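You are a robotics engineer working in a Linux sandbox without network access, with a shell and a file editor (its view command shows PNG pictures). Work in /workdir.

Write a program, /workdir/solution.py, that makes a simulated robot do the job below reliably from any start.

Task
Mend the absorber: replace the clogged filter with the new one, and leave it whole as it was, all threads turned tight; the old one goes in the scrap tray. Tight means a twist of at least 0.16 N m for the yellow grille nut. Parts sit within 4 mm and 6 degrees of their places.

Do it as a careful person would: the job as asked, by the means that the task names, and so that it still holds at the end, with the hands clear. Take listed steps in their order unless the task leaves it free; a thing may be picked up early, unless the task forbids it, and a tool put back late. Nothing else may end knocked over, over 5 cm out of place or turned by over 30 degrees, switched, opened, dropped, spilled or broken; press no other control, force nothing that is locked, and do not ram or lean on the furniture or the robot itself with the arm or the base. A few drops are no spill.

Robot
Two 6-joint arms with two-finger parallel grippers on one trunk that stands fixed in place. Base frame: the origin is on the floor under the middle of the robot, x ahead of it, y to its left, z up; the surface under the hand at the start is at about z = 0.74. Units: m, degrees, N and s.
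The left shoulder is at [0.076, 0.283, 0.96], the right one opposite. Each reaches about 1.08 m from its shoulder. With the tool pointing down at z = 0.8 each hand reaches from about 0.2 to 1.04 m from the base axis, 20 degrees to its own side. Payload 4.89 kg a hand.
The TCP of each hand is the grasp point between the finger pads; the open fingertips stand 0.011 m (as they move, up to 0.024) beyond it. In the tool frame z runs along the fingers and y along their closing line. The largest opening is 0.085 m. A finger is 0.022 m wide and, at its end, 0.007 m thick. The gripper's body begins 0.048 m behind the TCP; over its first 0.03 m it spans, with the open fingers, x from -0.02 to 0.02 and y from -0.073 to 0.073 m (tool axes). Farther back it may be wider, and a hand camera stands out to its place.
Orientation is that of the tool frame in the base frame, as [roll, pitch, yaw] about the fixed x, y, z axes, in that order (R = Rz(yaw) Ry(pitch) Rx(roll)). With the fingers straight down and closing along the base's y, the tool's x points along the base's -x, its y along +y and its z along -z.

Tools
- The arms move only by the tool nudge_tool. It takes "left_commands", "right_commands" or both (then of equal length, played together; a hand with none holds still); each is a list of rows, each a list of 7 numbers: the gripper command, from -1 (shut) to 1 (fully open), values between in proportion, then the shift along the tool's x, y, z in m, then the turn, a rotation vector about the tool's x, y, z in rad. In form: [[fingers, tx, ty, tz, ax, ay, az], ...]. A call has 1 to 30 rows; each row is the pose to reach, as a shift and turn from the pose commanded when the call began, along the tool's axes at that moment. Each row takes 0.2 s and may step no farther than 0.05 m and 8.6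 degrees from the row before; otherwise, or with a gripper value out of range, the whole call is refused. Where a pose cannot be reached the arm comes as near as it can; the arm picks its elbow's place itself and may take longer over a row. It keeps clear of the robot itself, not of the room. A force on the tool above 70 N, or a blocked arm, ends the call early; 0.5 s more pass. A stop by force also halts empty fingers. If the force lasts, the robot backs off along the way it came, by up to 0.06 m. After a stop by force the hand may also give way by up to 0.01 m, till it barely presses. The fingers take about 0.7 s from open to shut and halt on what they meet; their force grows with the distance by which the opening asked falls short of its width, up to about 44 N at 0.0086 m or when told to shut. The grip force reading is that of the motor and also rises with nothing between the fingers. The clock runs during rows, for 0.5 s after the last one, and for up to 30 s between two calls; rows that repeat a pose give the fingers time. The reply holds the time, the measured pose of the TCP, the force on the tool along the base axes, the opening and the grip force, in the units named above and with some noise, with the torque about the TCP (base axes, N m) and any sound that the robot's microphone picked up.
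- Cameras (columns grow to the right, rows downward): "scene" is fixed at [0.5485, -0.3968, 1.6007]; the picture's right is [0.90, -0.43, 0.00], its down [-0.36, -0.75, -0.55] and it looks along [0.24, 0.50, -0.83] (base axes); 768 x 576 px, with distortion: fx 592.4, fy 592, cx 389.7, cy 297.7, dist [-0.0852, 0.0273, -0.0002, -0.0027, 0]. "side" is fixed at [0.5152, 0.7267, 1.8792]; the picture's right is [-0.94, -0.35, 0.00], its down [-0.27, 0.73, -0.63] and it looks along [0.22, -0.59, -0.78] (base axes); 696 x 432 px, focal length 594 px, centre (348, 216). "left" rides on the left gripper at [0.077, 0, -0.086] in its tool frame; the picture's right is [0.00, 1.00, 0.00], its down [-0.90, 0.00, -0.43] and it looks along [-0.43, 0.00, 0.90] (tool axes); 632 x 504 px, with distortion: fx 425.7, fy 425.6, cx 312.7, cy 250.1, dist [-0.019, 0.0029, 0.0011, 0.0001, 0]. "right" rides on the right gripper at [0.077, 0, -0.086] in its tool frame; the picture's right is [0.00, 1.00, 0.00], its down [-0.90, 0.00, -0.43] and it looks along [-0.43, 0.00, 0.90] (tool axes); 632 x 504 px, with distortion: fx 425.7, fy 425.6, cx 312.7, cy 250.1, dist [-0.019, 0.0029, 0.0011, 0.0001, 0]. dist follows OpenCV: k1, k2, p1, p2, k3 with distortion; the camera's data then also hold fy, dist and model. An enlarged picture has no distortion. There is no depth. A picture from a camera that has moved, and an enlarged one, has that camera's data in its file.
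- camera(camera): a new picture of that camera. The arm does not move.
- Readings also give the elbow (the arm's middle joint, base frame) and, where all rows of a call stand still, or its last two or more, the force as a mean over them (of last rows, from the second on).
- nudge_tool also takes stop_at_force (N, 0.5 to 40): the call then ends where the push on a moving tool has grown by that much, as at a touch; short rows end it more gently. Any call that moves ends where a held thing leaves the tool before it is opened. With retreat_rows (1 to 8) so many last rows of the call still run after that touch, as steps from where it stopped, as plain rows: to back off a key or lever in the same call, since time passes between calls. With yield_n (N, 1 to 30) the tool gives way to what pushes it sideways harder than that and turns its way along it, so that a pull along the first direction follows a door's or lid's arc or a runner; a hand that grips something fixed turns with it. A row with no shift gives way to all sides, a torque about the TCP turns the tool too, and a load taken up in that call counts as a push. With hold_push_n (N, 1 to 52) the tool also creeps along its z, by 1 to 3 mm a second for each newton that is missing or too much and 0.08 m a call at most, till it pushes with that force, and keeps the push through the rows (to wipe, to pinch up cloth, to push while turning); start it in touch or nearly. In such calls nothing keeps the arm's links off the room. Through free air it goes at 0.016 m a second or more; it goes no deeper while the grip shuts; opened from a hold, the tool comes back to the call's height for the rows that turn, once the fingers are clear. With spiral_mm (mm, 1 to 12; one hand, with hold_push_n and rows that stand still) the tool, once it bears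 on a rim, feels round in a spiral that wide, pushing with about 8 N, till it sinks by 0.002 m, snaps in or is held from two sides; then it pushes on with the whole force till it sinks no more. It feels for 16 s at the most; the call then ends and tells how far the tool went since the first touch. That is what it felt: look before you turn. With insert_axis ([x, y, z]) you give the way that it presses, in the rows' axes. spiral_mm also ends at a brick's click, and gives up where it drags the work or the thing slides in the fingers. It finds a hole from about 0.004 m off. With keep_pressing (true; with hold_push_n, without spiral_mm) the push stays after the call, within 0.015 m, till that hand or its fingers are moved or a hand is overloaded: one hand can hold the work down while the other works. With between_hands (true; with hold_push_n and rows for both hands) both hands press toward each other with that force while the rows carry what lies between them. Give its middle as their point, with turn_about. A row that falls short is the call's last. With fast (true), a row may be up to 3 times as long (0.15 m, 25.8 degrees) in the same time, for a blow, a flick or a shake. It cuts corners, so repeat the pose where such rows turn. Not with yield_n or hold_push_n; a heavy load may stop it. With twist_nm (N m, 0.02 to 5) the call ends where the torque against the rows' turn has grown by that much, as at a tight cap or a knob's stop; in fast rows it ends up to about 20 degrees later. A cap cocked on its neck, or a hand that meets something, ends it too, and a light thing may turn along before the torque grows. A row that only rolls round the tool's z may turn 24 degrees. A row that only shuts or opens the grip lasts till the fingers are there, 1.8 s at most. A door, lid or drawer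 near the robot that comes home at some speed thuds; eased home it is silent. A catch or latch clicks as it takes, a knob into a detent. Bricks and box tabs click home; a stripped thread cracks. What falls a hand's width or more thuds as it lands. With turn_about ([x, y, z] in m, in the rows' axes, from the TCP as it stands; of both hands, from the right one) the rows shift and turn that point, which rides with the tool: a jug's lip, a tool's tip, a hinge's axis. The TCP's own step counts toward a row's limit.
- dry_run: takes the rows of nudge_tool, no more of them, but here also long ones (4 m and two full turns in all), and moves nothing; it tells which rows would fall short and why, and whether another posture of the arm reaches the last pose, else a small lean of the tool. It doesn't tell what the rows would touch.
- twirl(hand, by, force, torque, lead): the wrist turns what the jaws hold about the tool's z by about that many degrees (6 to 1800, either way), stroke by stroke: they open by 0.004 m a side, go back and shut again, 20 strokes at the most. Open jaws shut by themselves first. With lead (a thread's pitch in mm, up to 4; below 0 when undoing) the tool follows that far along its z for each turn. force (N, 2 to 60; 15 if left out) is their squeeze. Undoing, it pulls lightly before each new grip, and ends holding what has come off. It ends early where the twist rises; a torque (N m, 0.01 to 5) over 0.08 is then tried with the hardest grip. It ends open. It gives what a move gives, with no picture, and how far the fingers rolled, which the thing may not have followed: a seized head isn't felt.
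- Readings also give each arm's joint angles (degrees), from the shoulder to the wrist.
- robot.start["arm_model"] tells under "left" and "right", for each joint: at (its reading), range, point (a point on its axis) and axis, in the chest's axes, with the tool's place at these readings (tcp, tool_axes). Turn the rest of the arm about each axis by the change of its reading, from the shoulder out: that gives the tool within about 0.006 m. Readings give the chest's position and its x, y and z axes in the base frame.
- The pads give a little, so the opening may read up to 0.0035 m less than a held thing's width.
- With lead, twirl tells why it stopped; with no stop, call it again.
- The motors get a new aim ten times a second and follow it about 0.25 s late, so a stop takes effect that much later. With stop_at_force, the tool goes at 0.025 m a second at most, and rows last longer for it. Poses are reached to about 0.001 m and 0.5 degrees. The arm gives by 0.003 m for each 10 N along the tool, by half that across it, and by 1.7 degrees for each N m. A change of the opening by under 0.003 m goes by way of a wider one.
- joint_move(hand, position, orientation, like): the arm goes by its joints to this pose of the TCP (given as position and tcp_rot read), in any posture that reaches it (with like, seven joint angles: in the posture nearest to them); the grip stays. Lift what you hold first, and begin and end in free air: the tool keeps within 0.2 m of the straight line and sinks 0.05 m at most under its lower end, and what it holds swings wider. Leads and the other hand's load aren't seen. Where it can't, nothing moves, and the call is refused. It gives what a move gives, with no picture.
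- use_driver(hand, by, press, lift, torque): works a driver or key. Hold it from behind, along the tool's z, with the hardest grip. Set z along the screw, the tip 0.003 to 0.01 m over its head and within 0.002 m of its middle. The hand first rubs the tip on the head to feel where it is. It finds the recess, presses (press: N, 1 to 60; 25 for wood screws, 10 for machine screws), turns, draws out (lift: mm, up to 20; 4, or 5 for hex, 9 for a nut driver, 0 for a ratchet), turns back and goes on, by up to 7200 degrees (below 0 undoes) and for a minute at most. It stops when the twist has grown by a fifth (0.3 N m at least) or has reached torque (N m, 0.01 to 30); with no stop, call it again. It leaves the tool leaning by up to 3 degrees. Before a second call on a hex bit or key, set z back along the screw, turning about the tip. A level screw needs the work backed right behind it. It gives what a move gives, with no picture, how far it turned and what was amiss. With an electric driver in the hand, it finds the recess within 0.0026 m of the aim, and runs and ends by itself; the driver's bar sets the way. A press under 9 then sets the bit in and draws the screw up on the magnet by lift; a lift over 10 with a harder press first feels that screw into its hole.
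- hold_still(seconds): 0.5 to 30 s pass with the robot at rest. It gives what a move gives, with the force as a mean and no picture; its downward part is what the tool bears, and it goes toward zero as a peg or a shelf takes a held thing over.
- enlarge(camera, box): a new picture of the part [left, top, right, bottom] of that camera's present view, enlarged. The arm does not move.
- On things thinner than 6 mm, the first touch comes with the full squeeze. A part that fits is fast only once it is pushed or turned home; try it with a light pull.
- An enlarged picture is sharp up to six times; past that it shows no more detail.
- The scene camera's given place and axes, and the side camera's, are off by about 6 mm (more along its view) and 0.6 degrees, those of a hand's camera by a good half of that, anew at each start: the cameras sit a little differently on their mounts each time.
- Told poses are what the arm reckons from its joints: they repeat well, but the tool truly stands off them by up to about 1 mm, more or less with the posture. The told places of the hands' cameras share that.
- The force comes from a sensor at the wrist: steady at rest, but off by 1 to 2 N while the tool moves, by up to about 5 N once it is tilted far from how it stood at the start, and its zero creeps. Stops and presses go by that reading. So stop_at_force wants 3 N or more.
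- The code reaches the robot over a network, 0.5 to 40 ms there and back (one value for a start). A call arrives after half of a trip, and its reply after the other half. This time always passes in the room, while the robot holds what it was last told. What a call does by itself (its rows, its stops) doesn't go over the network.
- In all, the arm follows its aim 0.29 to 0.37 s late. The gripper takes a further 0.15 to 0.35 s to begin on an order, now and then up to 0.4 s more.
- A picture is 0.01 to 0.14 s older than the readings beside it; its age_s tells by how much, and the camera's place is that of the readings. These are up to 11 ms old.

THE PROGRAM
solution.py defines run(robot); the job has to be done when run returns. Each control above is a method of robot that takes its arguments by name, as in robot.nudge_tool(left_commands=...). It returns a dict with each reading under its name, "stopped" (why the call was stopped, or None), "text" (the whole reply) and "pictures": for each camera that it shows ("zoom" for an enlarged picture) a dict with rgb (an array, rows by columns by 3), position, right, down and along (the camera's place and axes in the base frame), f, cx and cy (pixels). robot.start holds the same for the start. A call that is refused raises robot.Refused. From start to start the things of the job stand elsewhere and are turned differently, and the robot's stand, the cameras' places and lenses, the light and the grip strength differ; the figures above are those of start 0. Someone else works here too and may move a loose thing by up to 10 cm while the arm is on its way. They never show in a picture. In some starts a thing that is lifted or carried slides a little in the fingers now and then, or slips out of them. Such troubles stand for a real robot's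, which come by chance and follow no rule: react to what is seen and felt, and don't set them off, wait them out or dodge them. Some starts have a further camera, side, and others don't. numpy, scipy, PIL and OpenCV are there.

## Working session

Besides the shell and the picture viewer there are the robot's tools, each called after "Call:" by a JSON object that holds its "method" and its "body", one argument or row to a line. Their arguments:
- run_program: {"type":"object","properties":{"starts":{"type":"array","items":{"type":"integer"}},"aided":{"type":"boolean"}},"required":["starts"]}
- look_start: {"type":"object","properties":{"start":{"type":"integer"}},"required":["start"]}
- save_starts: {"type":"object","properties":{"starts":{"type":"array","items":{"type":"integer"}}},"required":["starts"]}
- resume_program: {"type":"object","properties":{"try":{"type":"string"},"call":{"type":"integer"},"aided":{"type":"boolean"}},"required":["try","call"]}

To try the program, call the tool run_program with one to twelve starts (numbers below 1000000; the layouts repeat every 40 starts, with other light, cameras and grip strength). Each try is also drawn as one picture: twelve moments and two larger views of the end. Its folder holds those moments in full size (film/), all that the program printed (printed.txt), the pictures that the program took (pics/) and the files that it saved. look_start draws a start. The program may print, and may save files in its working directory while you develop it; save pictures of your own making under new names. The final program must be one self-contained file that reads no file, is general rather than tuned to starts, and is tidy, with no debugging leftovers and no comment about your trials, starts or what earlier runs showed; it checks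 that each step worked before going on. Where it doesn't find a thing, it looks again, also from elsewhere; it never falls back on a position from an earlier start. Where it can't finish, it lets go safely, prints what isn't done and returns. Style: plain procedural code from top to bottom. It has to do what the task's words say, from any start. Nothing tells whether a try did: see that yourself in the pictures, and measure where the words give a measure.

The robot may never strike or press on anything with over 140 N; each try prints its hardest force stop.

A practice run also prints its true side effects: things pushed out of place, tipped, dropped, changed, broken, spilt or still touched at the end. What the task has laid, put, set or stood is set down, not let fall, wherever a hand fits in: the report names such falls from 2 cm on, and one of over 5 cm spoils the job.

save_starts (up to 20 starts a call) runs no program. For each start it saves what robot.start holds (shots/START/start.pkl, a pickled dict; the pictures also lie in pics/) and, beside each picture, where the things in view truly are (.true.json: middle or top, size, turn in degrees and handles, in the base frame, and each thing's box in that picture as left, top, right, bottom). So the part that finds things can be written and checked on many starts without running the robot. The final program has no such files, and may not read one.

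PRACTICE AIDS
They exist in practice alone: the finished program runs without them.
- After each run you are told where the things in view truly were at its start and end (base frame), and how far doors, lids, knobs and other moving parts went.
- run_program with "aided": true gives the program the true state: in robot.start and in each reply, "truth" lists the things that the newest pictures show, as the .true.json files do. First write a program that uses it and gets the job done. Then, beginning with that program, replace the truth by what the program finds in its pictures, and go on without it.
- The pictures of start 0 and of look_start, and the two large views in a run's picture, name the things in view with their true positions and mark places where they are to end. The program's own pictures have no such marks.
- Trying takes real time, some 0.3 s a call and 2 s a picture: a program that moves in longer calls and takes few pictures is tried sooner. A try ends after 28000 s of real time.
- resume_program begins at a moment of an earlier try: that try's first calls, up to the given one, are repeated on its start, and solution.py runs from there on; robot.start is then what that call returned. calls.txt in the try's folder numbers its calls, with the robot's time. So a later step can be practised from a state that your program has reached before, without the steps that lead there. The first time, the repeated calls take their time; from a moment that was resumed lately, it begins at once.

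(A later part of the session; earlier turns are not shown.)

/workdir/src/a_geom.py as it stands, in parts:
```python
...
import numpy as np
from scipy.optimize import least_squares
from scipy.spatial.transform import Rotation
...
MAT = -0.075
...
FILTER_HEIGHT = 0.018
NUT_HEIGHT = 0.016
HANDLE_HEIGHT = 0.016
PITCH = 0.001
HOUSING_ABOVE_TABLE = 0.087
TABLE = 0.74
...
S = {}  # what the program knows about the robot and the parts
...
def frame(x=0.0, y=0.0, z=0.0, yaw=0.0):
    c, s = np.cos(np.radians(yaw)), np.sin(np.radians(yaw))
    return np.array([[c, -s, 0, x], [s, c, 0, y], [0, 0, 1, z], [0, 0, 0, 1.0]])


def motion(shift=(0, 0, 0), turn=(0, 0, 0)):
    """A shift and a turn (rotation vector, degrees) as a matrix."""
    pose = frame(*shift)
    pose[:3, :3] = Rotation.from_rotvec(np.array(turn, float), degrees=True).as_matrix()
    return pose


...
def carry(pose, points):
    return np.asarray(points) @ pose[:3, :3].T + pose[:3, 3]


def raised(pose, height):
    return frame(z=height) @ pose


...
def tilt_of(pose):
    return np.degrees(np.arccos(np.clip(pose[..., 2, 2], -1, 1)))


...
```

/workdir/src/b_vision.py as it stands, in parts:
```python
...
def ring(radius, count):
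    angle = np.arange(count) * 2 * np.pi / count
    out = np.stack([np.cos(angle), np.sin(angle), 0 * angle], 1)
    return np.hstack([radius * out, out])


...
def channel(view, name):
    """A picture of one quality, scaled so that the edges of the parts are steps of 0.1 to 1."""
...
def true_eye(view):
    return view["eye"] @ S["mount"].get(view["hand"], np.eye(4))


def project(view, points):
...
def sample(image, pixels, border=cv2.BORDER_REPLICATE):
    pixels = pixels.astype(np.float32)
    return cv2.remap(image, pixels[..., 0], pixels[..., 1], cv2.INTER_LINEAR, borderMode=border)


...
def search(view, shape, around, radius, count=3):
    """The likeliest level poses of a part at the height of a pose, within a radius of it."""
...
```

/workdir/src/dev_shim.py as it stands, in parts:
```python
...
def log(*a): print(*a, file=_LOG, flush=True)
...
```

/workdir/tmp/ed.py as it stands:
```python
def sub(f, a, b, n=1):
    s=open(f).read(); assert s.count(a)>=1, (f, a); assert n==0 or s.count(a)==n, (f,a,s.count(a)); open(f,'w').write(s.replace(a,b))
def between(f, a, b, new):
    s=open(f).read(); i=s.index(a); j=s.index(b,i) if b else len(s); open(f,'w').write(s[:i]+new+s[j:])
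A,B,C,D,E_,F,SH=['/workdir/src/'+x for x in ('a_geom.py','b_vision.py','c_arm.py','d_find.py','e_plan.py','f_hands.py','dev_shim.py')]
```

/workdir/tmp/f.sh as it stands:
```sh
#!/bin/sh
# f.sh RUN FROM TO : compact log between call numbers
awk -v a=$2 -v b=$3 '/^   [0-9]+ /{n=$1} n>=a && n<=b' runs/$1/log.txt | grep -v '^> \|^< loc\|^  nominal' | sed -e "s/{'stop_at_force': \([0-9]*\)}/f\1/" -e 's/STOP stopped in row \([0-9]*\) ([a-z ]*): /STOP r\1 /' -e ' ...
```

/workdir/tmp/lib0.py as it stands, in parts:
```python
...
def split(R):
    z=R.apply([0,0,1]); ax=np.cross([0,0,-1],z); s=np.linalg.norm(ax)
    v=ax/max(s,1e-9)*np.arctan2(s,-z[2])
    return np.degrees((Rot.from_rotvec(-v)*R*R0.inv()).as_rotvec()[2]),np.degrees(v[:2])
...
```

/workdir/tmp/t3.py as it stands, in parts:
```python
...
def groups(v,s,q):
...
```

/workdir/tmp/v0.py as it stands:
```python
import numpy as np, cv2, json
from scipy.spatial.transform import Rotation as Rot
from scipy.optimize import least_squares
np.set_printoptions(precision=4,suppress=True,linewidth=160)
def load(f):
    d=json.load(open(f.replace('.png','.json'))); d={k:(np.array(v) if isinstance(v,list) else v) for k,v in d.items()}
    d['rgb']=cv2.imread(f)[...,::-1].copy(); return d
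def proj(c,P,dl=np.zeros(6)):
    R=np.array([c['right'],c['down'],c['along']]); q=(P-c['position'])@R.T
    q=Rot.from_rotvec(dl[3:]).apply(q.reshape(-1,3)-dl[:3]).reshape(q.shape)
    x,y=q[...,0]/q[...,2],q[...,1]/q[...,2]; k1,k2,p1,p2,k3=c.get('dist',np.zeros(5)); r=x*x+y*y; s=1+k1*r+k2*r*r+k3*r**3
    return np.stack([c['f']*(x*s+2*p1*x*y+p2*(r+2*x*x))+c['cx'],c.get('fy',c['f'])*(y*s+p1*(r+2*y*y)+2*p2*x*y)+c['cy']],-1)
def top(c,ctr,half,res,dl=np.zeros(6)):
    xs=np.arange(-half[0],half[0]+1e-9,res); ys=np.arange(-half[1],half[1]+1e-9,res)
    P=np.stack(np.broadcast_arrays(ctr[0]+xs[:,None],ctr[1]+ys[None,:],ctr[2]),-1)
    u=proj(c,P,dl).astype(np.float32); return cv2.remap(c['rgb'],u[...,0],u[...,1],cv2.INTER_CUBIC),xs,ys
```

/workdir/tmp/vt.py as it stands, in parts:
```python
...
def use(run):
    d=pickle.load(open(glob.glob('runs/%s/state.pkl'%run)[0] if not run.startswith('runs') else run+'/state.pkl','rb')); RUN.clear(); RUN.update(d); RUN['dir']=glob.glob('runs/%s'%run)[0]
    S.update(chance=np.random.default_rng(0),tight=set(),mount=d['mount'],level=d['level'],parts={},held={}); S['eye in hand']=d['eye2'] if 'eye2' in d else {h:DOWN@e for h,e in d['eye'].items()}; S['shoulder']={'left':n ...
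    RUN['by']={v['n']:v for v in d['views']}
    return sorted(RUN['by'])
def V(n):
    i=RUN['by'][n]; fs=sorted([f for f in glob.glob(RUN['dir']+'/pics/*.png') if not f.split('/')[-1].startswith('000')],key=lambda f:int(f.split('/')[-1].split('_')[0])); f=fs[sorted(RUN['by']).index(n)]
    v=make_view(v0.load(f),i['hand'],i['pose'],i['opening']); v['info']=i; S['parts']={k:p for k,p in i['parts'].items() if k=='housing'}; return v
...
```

View /workdir/tmp/m.jpg

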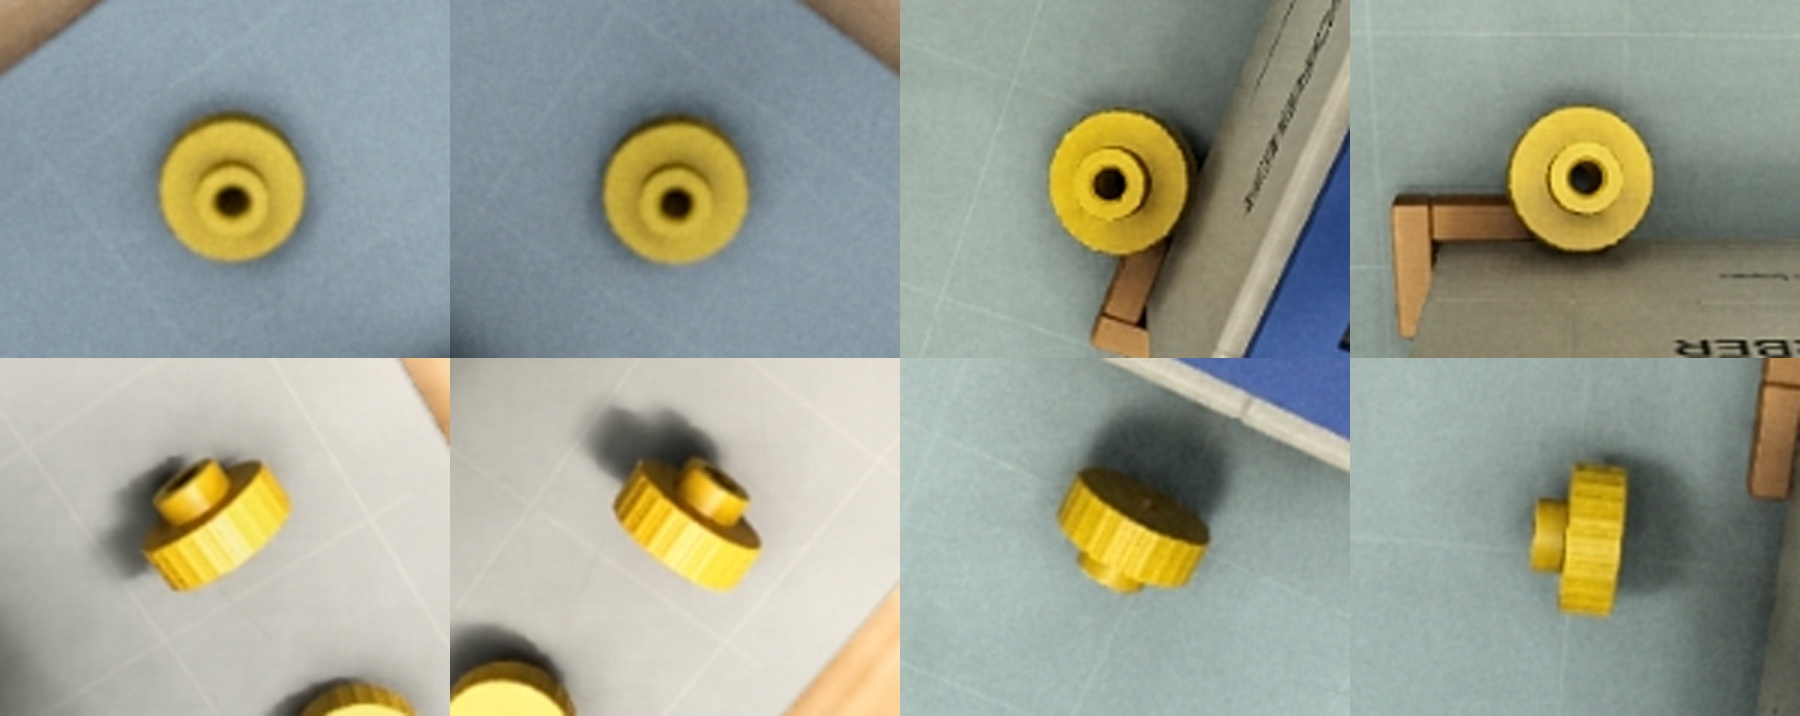

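```bash
cd /workdir; n=$(grep -B1 'DROP clogged' runs/022_start20/log.txt | head -1 | awk '{print $1}'); grep -A62 'DROP clogged' runs/022_start20/log.txt | grep -v '^> \|^  nominal\|^< loc' | sed -e 's/ q6 [-0-9]*//' -e "s/{'stop_at_force': \([0-9]*\)}/f\1/" | cut -c1-170 | head -48
```

```text
DROP clogged filter row 13 of 18
   206 t463 l n16 [0.8370 -0.0507 0.8561] yaw 0.5 lean 0.1 0.0 F[-0.2, 0.7, 0.1] Tz0.02 w0.0240  
   207 t464 l n3 [0.8370 -0.0507 0.8559] yaw 0.5 lean 0.1 0.0 F[-0.04, 0.28, -0.16] Tz0.02 w0.0000  
! put the clogged filter has slipped out of the fingers
   208 t466 l n3 [0.8370 -0.0507 0.8559] yaw 0.5 lean 0.1 0.0 F[-0.23, 0.17, -0.22] Tz0.02 w0.0180  
   209 t468 l n5 [0.8366 -0.0503 0.8857] yaw 0.5 lean 0.0 -0.2 F[-0.2, -0.2, 1.1] Tz0.01 w0.0180  
seeksnap 209 clogged filter tray
   210 t470 l n7 [0.7871 -0.0202 1.0290] yaw -0.0 lean 0.0 0.1 F[-0.2, -0.5, 0.2] Tz0.01 w0.0852  
   211 picture left
  likeliest clogged filter 1 [0.8127 -0.0530 0.8461] yaw 1.3 lean 1.4 -2.5 worth 0.73 T[0.828, -0.048, 0.765] yaw -89.0 tilt 0 16.8s
   212 t483 l n9 [0.7945 -0.0414 0.9853] yaw -58.7 lean 0.1 -0.2 F[-0.7, 0.2, 0.6] Tz0.04 w0.0852  
   213 picture left
   214 t485 l n10 [0.7936 -0.0410 0.9862] yaw 11.8 lean -0.0 0.1 F[0.1, 0.3, 0.3] Tz0.03 w0.0852  
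   215 picture left
  likeliest clogged filter 2 [0.8278 -0.0475 0.7754] yaw 1.1 lean 0.0 0.0 worth 0.79 T[0.828, -0.048, 0.765] yaw -89.0 tilt 0 36.8s
< seek clogged filter [0.8278 -0.0475 0.7754] yaw 1.1 lean 0.0 0.0 tilt 0.0 centre [ 0.8278 -0.0475  0.7664] T[0.828, -0.048, 0.765] yaw -89.0 tilt 0
   216 t502 l n3 [0.8181 -0.0391 0.9174] yaw 0.0 lean 0.0 -0.1 F[-0.2, -0.4, 0.4] Tz0.01 w0.0852  
   217 picture left
  recognise tray r 0.12 [0.8380 -0.0503 0.7750] yaw 0.6 lean 0.0 0.0 [0.95 1.  ] T[0.838, -0.05, 0.756] yaw -90.0 tilt None T[0.838, -0.05, 0.763] yaw -90.0 tilt 0 3.7s
  plan clogged filter tray ('left', '[0.0000 0.0000 0.0136] yaw 0.0 lean 0.0 0.0', 0.012, '[0.8380 -0.0503 0.7750] yaw 0.6 lean 0.0 0.0')
   218 t505 l n7 [0.8276 -0.0474 0.8493] yaw 1.0 lean 0.0 -0.1 F[0.4, -0.6, 0.2] Tz0.04 w0.0300  
   219 picture left
   220 t507 l n3 [0.8301 -0.0469 0.8142] yaw 1.5 lean -0.2 0.4 F[0.0, -0.7, 0.4] Tz0.03 w0.0300  
   221 t509 l n9 [0.8302 -0.0476 0.7887] yaw 1.5 lean 0.0 -0.1 F[-0.4, -0.2, 0.9] Tz0.03 w0.0300 f5 
   222 t511 l n3 [0.8302 -0.0476 0.7886] yaw 1.0 lean 0.1 -0.1 F[-0.36, -0.31, 1.26] Tz0.02 w0.0120  
   223 t512 l n6 [0.8301 -0.0476 0.8144] yaw 1.0 lean 0.0 -0.1 F[0.3, 0.0, -1.6] Tz0.0 w0.0120 f12 
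   224 t514 l n3 [0.8380 -0.0504 0.8345] yaw 1.0 lean 0.0 -0.1 F[-0.9, 0.0, -1.3] Tz0.01 w0.0120  
   225 picture left
  true in hand clogged filter [-0.002   0.0004 -0.0235] yaw -89.0 tilt 0 nominal [0.0000 0.0000 -0.0136] yaw 0.0 lean 0.0 0.0
< in_hand [0.0008 0.0008 -0.0131] yaw 0.5 lean -0.7 0.0
  agreement [0.83 0.53]
   226 t518 l n19 [0.8372 -0.0510 0.7891] yaw 0.1 lean 0.5 -0.2 F[1.0, 0.2, 0.4] Tz0.02 w0.0120 f4 STOP stopped in row 18 (left hand): touch; the commanded pose now lies 
   227 t519 l n3 [0.8372 -0.0510 0.7891] yaw 0.0 lean 0.5 -0.1 F[0.41, -0.5, 0.73] Tz0.01 w0.0300  
   228 t521 l n5 [0.8369 -0.0511 0.8193] yaw 0.1 lean 0.5 -0.2 F[0.2, 0.1, -0.4] Tz0.01 w0.0300  
< put True
   229 t523 l n6 [0.8186 -0.0396 0.9180] yaw -0.0 lean 0.1 0.1 F[0.9, 0.5, -0.5] Tz0.02 w0.0852  
   230 picture left
  recognise clogged filter r 0.12 [0.8354 -0.0510 0.7750] yaw 0.6 lean 0.0 0.0 [0.84 1.  ] T[0.835, -0.051, 0.765] yaw -90.0 tilt 0 2.4s
   231 t525 l n2 [0.8198 -0.0390 0.9179] yaw -0.0 lean 0.1 0.1 F[0.0, -0.4, -0.7] Tz0.02 w0.0852  
   232 picture left
  recognise tray r 0.12 [0.8380 -0.0506 0.7750] yaw 0.6 lean 0.0 0.0 [0.95 1.  ] T[0.838, -0.05, 0.756] yaw -90.0 tilt None T[0.838, -0.05, 0.763] yaw -90.0 tilt 0 2.0s
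< in_place True
snapshot 232 new filter housing
   233 t528 l n7 [0.8787 0.0786 0.9183] yaw -0.0 lean 0.1 0.1 F[-0.1, -1.6, 0.6] Tz0.0 w0.0852  
   234 picture left
  recognise new filter r 0.12 [1.0063 0.0254 0.7710] yaw 0.5 lean 0.0 0.0 [0.94 0.84] T[1.005, 0.025, 0.761] yaw -90.0 tilt 0 2.5s
< in_place False
```

```bash
cd /workdir; grep -n '^!\|  plan' runs/022_start6/log.txt | head -12 | cut -c1-260; sh tmp/f.sh 022_start6 128 140 | head -24; echo; grep '  plan' runs/022_start25/log.txt | head -8 | cut -c1-200
```

```text
135:! put the left nut has slipped out of the fingers
136:! set_aside the left nut has slipped out of the fingers
157:  plan left nut mat None
158:  plan left nut mat None
173:  plan left nut mat ('right', '[-0.0020 -0.0034 0.0112] yaw 60.0 lean 8.7 -5.0', 0.028, '[0.6884 0.2100 0.7687] yaw -90.0 lean 0.0 0.0')
182:! pick the right hand was stopped: stopped in row 3 (right hand): the arm was blocked (forearm on something outside); the commanded pose is now the measured one

  plan grille mat ('left', '[0.0000 0.0000 0.0261] yaw 90.0 lean 0.0 0.0', 0.0128, '[0.9077 0.4493 0.7569] yaw -0.3 lean 0.0 0.0')
  plan dust filter mat ('left', '[0.0000 0.0000 0.0136] yaw 0.0 lean 0.0 0.0', 0.012, '[0.7761 0.5220 0.7709] yaw -0.3 lean 0.0 0.0')
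  plan clogged filter tray ('left', '[0.0000 0.0000 0.0136] yaw 0.0 lean 0.0 0.0', 0.012, '[0.7878 -0.1004 0.7749] yaw -0.3 lean 0.0 0.0')
  plan new filter housing None
  plan new filter mat None
  plan new filter housing None
  plan new filter mat None
  plan new filter housing None
```

```bash
cd /workdir; python - <<'E'
import re,glob
for d in sorted(glob.glob('runs/02[12]*')):
    out=[]
    for l in open(d+'/log.txt'):
        m=re.search(r'^   (\d+) .* F\[(.*?)\]',l)
        if m:
            F=[float(x) for x in m.group(2).split(',')]
            if sum(f*f for f in F)**.5>14 or ('STOP' in l and 'touch' not in l and 'twist' not in l and 'left the tool' not in l): out.append((m.group(1),F,l.split('STOP')[-1][30:90] if 'STOP' in l else ''))
    print(d[5:],out[:6])
E
grep -A12 'fingers shut to 0.0029' runs/022_start9/log.txt | head -3 | cut -c1-150;  grep -B12 'fingers shut to 0.0029' runs/022_start9/log.txt | cut -c1-170; grep -n "absorber housing\|recognise housing" runs/022_start38/log.txt | cut -c1-170
```

```text
021_start0 []
021_start3 []
022_start1 []
022_start11 []
022_start13 []
022_start14 []
022_start20 []
022_start21 []
022_start25 []
022_start29 []
022_start38 []
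022_start5 []
022_start6 [('112', [1.3, 1.3, 1.1], ': the arm was blocked (forearm on something outside)\n')]
022_start9 []
! pick the fingers shut to 0.0029 m, which is not the dust filter
> let_go left
   265 t586 l n3 [0.7133 0.4710 0.7842] yaw -0.5 lean -0.1 0.1 F[0.86, -0.08, 0.4] Tz0.02 w0.0208 q6 -17  
  plan dust filter housing ('left', '[0.0000 0.0000 0.0136] yaw 0.0 lean 0.0 0.0', 0.012, '[0.8195 0.1198 0.8266] yaw 0.0 lean 0.0 0.0')
> locate housing left 0.04203035585198898
   258 t574 l n11 [0.8188 0.1193 0.9457] yaw -0.0 lean 0.1 0.3 F[0.8, 0.6, 0.0] Tz0.02 w0.0851 q6 12  
   259 picture left
  recognise housing r 0.12 [0.8194 0.1200 0.8276] yaw -0.2 lean 0.0 0.0 [0.99 1.  ] T[0.82, 0.12, 0.795] yaw -90.0 tilt 0 2.3s
< locate [0.8194 0.1200 0.8276] yaw -0.2 lean 0.0 0.0
> pick dust filter left
   260 t578 l n14 [0.7137 0.4717 0.8453] yaw -0.1 lean 0.3 -0.1 F[0.9, 0.1, 0.0] Tz0.02 w0.0301 q6 -16  
   261 picture left
   262 t580 l n3 [0.7137 0.4717 0.8086] yaw 0.0 lean -0.1 0.1 F[0.6, 0.2, 0.5] Tz0.0 w0.0301 q6 -16  
   263 t582 l n9 [0.7138 0.4718 0.7844] yaw -0.6 lean -0.1 0.1 F[0.9, 0.2, 0.3] Tz0.03 w0.0301 q6 -17 {'stop_at_force': 5} 
   264 t585 l n3 [0.7133 0.4711 0.7842] yaw -0.5 lean -0.1 0.1 F[0.87, -0.24, 0.31] Tz0.02 w0.0029 q6 -17  
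! pick the fingers shut to 0.0029 m, which is not the dust filter
359:  recognise housing r 0.12 [0.8197 0.0201 0.8282] yaw 0.2 lean 0.0 0.0 [1. 1.] T[0.82, 0.02, 0.795] yaw -90.0 tilt 0 1.3s
392:  recognise housing r 0.12 [0.8199 0.0193 0.8282] yaw 0.3 lean 0.0 0.0 [1. 1.] T[0.82, 0.02, 0.795] yaw -90.0 tilt 0 1.7s
435:  recognise housing r 0.12 [0.8201 0.0194 0.8282] yaw 0.3 lean 0.0 0.0 [1. 1.] T[0.82, 0.02, 0.795] yaw -90.0 tilt 0 0.9s
477:  recognise housing r 0.12 [0.8200 0.0200 0.8282] yaw 0.3 lean 0.0 0.0 [1. 1.] T[0.82, 0.02, 0.795] yaw -90.0 tilt 0 0.8s
537:  recognise housing r 0.12 [0.8200 0.0200 0.8282] yaw 0.3 lean 0.0 0.0 [1. 1.] T[0.82, 0.02, 0.795] yaw -90.0 tilt 0 0.8s
```

```bash
cd /workdir; python - <<'E'
import pickle
d=pickle.load(open('runs/022_start38/state.pkl','rb')); last=None
for v in d['views']:
    for t in v['truth'] or []:
        if t['name']=='blue grille' and v['n']>440:
            k=(tuple(t['centre']),t['tilt'])
            if k!=last: print(v['n'],k)
            last=k
E
grep -n '^!\|^DROP\|snapshot' runs/022_start38/log.txt | tail -32 | cut -c1-100 | head -14
```

```text
441 ((0.82, 0.019, 0.837), 0)
649 ((0.815, 0.016, 0.842), 3)
567:snapshot 312 right nut housing
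585:DROP right nut row 7 of 22
589:! start_thread the right nut has slipped out of the fingers
590:! screw_on the right nut has slipped out of the fingers
611:! pick the fingers met something on their way to the right nut
738:snapshot 420 left nut housing
756:DROP left nut row 6 of 22
760:! start_thread the left nut has slipped out of the fingers
761:! screw_on the left nut has slipped out of the fingers
783:! pick the fingers met something on their way to the left nut
806:! pick the fingers met something on their way to the left nut
829:! pick the fingers met something on their way to the left nut
862:! in_hand the picture does not show how the left nut lies in the fingers
863:! put the picture does not show how the left nut lies in the fingers
```

```bash
cd /workdir; sh tmp/f.sh 022_start38 628 650 | cut -c1-175
```

```text
   628 t1432 l n3 [0.8192 0.0945 0.8650] yaw 135.9 lean -0.2 -0.1 F[-0.37, -0.01, 1.57] Tz0.02 w0.0275  
   629 t1434 l n3 [0.8192 0.0944 0.8650] yaw 135.9 lean -0.3 -0.1 F[-0.41, -0.03, 1.72] Tz0.01 w0.0275  
   630 t1435 l n3 [0.8196 0.0941 0.8648] yaw 135.9 lean -0.1 0.1 F[-1.05, 0.14, 5.14] Tz0.0 w0.0275  
   631 t1440 l n14 [0.8202 0.0937 0.8641] yaw -163.9 lean 0.4 -0.2 F[1.2, 1.3, 3.9] Tz0.02 w0.0275 {'twist_nm': 0.1} 
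   632 t1441 l n3 [0.8199 0.0933 0.8642] yaw -164.0 lean 0.3 -0.1 F[1.25, 1.39, 2.15] Tz0.0 w0.0275  
   633 t1442 l n3 [0.8200 0.0931 0.8652] yaw -164.0 lean 0.3 -0.0 F[0.09, 0.9, -0.13] Tz0.01 w0.0275  
   634 t1443 l n3 [0.8200 0.0931 0.8664] yaw -164.0 lean 0.3 -0.0 F[-0.15, 0.89, -0.68] Tz0.03 w0.0275  
   635 t1448 l n22 [0.8195 0.0935 0.8924] yaw -6.1 lean -0.2 -0.2 F[-0.4, 0.9, -0.3] Tz0.02 w0.0275  
   636 t1453 l n19 [0.8195 0.0922 0.8928] yaw 136.1 lean -0.0 0.1 F[-0.8, 0.7, -0.1] Tz0.02 w0.0275  
   637 picture left
  true in hand left nut [ 0.0009 -0.0003 -0.0178] yaw -128.0 tilt 167
< in_hand [-0.0012 -0.0001 -0.0097] yaw -180.0 lean 0.0 0.0
  agreement [0.84 0.75]
< find_stud [0.8202 0.0920 0.8482] yaw 0.0 lean 0.0 0.0
   638 t1454 l n4 [0.8189 0.0915 0.8716] yaw 136.1 lean -0.1 0.2 F[-0.2, 0.4, 0.1] Tz0.02 w0.0275  
   639 t1456 l n3 [0.8189 0.0915 0.8716] yaw 136.1 lean -0.1 0.2 F[0.07, 0.08, 0.36] Tz0.02 w0.0275  
   640 t1457 l n3 [0.8189 0.0915 0.8717] yaw 136.1 lean -0.1 0.2 F[-0.1, -0.16, 0.35] Tz0.02 w0.0275  
   641 t1459 l n7 [0.8191 0.0914 0.8642] yaw 136.1 lean -0.1 0.2 F[0.0, 0.2, 0.7] Tz0.02 w0.0275 f4 STOP r7 touch
   642 t1460 l n3 [0.8192 0.0915 0.8642] yaw 136.1 lean -0.1 0.1 F[-0.45, -0.2, 3.69] Tz0.0 w0.0275  
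   643 t1465 l n14 [0.8194 0.0906 0.8626] yaw -164.0 lean 0.1 -0.1 F[-0.4, 0.5, -0.2] Tz0.0 w0.0275 {'twist_nm': 0.1} 
   644 t1467 l n3 [0.8194 0.0906 0.8646] yaw -164.0 lean 0.1 -0.1 F[-0.61, -0.01, -1.0] Tz0.02 w0.0275  
   645 t1468 l n3 [0.8194 0.0904 0.8660] yaw -164.0 lean 0.1 -0.1 F[-0.48, 0.26, -0.55] Tz0.01 w0.0275  
   646 t1469 l n3 [0.8194 0.0906 0.8669] yaw -164.0 lean 0.1 -0.1 F[-0.32, 0.16, -0.84] Tz0.0 w0.0275  
! start_thread the left nut does not catch on its thread
! screw_on the left nut does not catch on its thread
   647 t1474 l n22 [0.6951 0.0611 0.8921] yaw -7.9 lean -0.1 -0.2 F[-0.8, 0.5, -0.1] Tz0.01 w0.0275  
   648 t1476 l n6 [0.6892 0.0596 0.8128] yaw 0.5 lean -0.1 0.1 F[-0.1, -0.5, -0.4] Tz0.02 w0.0275  
   649 picture left
  true in hand left nut [0.0048 0.0003 0.0052] yaw 109.0 tilt 150
! in_hand the picture does not show how the left nut lies in the fingers
! put the picture does not show how the left nut lies in the fingers
! set_aside the picture does not show how the left nut lies in the fingers
   650 t1480 l n22 [0.6891 0.0597 0.7762] yaw 0.5 lean -0.0 0.1 F[0.1, 0.4, 0.8] Tz0.01 w0.0275 f4 STOP r14 touch
```

```bash
cd /workdir; python - <<'E'
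exec(open('tmp/ed.py').read())
sub(A,'NUT_HEIGHT = 0.016\n','NUT_HEIGHT = 0.016\nNUT_WIDTH = 0.028\nWHEEL = 0.009  # the height of a nut\'s wheel; the rest of it is a narrow hub\n')
open(B,'a').write('''

def nut_pose(x, y, z, yaw, tilt):
    """The pose of a nut from the middle of its wheel and the way that its axis leans."""
    return frame(x, y, z, yaw) @ motion(turn=(0, tilt, 0)) @ frame(z=WHEEL / 2)


NUT_BODY = np.array([[ring(radius, 24)[:, :3] - (0, 0, z) for z in (0, depth)]
                     for radius, depth in ((0.0138, WHEEL), (0.0065, NUT_HEIGHT))]).reshape(2, -1, 3)
BORE = np.array([ring(radius, 12)[:, :3] for radius in (0.002, 0.0045)])


def nut_cover(view, pose):
    """The yellow within a nut's outline less what is not, in pixels; the outline's area; how dark the bore is."""
    middle = project(view, pose[:3, 3])
    drawn = np.zeros((120, 120), np.uint8)
    for body in project(view, carry(pose, NUT_BODY)) - middle + 59.5:
        cv2.fillConvexPoly(drawn, cv2.convexHull((16 * body).astype(np.int32)), 255, cv2.LINE_AA, 4)
    brown, clear = (cv2.getRectSubPix(image, (120, 120), middle) for image in (channel(view, "brown"), view["clear"]))
    inside = drawn / 255 * clear
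    end = NUT_HEIGHT * (pose[:3, 2] @ (true_eye(view)[:3, 3] - pose[:3, 3]) < 0)
    dark, light = sample(view["white"], project(view, carry(pose, BORE - (0, 0, end)))).mean(1)
    return (inside * np.clip(8 * (brown - 0.42), -1, 1)).sum(), inside.sum(), 1 - dark / light


def fit_nut(views, guess):
    """The pose of a nut that may lie any way up, by its outline, and how well the pictures bear it out."""
    def loss(change, start):
        covers = [nut_cover(view, nut_pose(*start + change * steps)) for view in views]
        return -sum(yellow + 0.1 * area * bore for yellow, area, bore in covers)

    steps, middle = np.array([0.003, 0.003, 0.005, 20, 20]), carry(guess, (0, 0, -WHEEL / 2))
    starts = [(*middle, yaw + tilt, tilt) for tilt in (10, 45, 90, 135, 170) for yaw in range(0, 360, 90)]
    for count in (3, 1):
        fits = [minimize(loss, np.zeros(5), (start,), "Nelder-Mead",
                         options=dict(initial_simplex=np.eye(6, 5), maxfev=300)) for start in np.array(starts)]
        starts = [starts[k] + fits[k].x * steps for k in np.argsort([f.fun for f in fits])[:count]]
    pose = nut_pose(*starts[0])
    yellow, area, _ = np.sum([nut_cover(view, pose) for view in views], 0)
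    if tilt_of(pose) < 10:
        pose = frame(*pose[:3, 3])
    over_mat = carry(pose, NUT_BODY)[..., 2].min() - S["level"] - MAT
    return raised(pose, -over_mat if abs(over_mat) < 0.003 else 0), yellow / max(area, 1)
''')
sub(A,'import least_squares','import least_squares, minimize')
E
cat > tmp/q7.py <<'E'
exec(open('tmp/vt.py').read())
import re
def pose_of(l):
    m=re.search(r'\[(\S+) (\S+) (\S+)\] yaw (\S+) lean (\S+) (\S+)',l); a=[float(x) for x in m.groups()]
    T=frame(*a[:3]); T[:3,:3]=(motion(turn=(a[4],a[5],0))@frame(yaw=a[3]))[:3,:3]; return T
ims=[]
for d in sorted(sum([glob.glob('runs/'+a) for a in sys.argv[1:]],[])):
    use(d[5:]); L=open(d+'/log.txt').read().split('\n'); pics=[]; seen=set()
    for l in L:
        if ' picture ' in l and l.startswith('   '): pics.append(int(l.split()[0]))
        if l.startswith('< seek') and ' nut' in l:
            T=pose_of(l); vs=[V(n) for n in pics[-2:]]
            tr=min([t for t in vs[1]['info']['truth'] if 'nut' in t['name']],key=lambda t:np.linalg.norm(np.array(t['centre'])-T[:3,3]))
            k=(tuple(tr['centre']),tr['tilt'])
            if k in seen: continue
            seen.add(k); t=time.time(); p,w=fit_nut(vs,T)
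            print(d[5:],pics[-2],'true tilt',tr['tilt'],'got %.0f'%tilt_of(p),'err',np.round(1e3*(carry(p,(0,0,-.008))-tr['centre']),1),'w %.2f'%w,'%.0fs'%(time.time()-t),flush=True)
E
(python tmp/q7.py '022_start1*' 022_start5 022_start6 > tmp/o1 2>&1 & python tmp/q7.py '022_start2*' 022_start38 > tmp/o2 2>&1; wait); cat tmp/o1 tmp/o2
```

```text
022_start1 96 true tilt 0 got 0 err [-0.1  0.3  0.7] w 0.87 3s
022_start1 152 true tilt 90 got 87 err [-0.3  0.3  0.5] w 0.82 3s
022_start11 92 true tilt 0 got 0 err [-0.4  0.2  0.4] w 0.92 3s
022_start11 357 true tilt 158 got 35 err [ 2.5 -0.8 -2.3] w 0.91 3s
022_start11 447 true tilt 180 got 178 err [0.1 0.4 1. ] w 0.94 3s
022_start13 410 true tilt 0 got 0 err [ 1.2 -0.1  0.4] w 0.91 3s
022_start14 92 true tilt 0 got 0 err [ 0.6 -0.5 -1.2] w 0.93 3s
022_start14 160 true tilt 0 got 0 err [ 1.2 -0.   0.3] w 0.94 3s
022_start14 324 true tilt 0 got 0 err [ 0.   0.5 -0.3] w 0.93 3s
022_start14 417 true tilt 0 got 0 err [-0.2 -0.1 -1.1] w 0.93 3s
022_start5 150 true tilt 0 got 0 err [ 0.3 -0.8  0.8] w 0.60 3s
022_start5 379 true tilt 0 got 172 err [0.8 0.4 2.7] w 0.49 3s
022_start6 99 true tilt 90 got 92 err [-0.1 -0.1  0.8] w 0.87 3s
022_start20 92 true tilt 180 got 177 err [0.3 0.1 1.7] w 0.88 3s
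022_start20 427 true tilt 180 got 177 err [0.2 0.2 1.8] w 0.88 3s
022_start20 450 true tilt 180 got 176 err [ 0.8  0.  -1.2] w 0.90 3s
022_start20 485 true tilt 180 got 176 err [ 0.4 -0.7  2. ] w 0.89 3s
022_start20 556 true tilt 180 got 176 err [ 0.7 -0.7  2. ] w 0.88 3s
022_start20 579 true tilt 180 got 176 err [0.4 0.1 2. ] w 0.89 3s
022_start21 92 true tilt 0 got 0 err [-0.1  0.1  0.7] w 0.94 3s
022_start21 148 true tilt 0 got 0 err [ 0.2  0.2 -0.5] w 0.88 3s
022_start21 466 true tilt 0 got 0 err [-0.4 -0.8  0.7] w 0.92 3s
022_start29 332 true tilt 0 got 0 err [-1.3 -0.1  0.1] w 0.95 3s
022_start38 328 true tilt 39 got 39 err [-0.1  0.4  1.5] w 0.96 3s
022_start38 436 true tilt 90 got 93 err [-0.6 -0.1  1.4] w 0.89 3s
022_start38 499 true tilt 180 got 178 err [0.9 0.1 1.7] w 0.93 3s
022_start38 522 true tilt 180 got 177 err [0.2 0.1 1.8] w 0.94 3s
022_start38 656 true tilt 180 got 177 err [ 0.2 -0.2  1.8] w 0.93 3s
```

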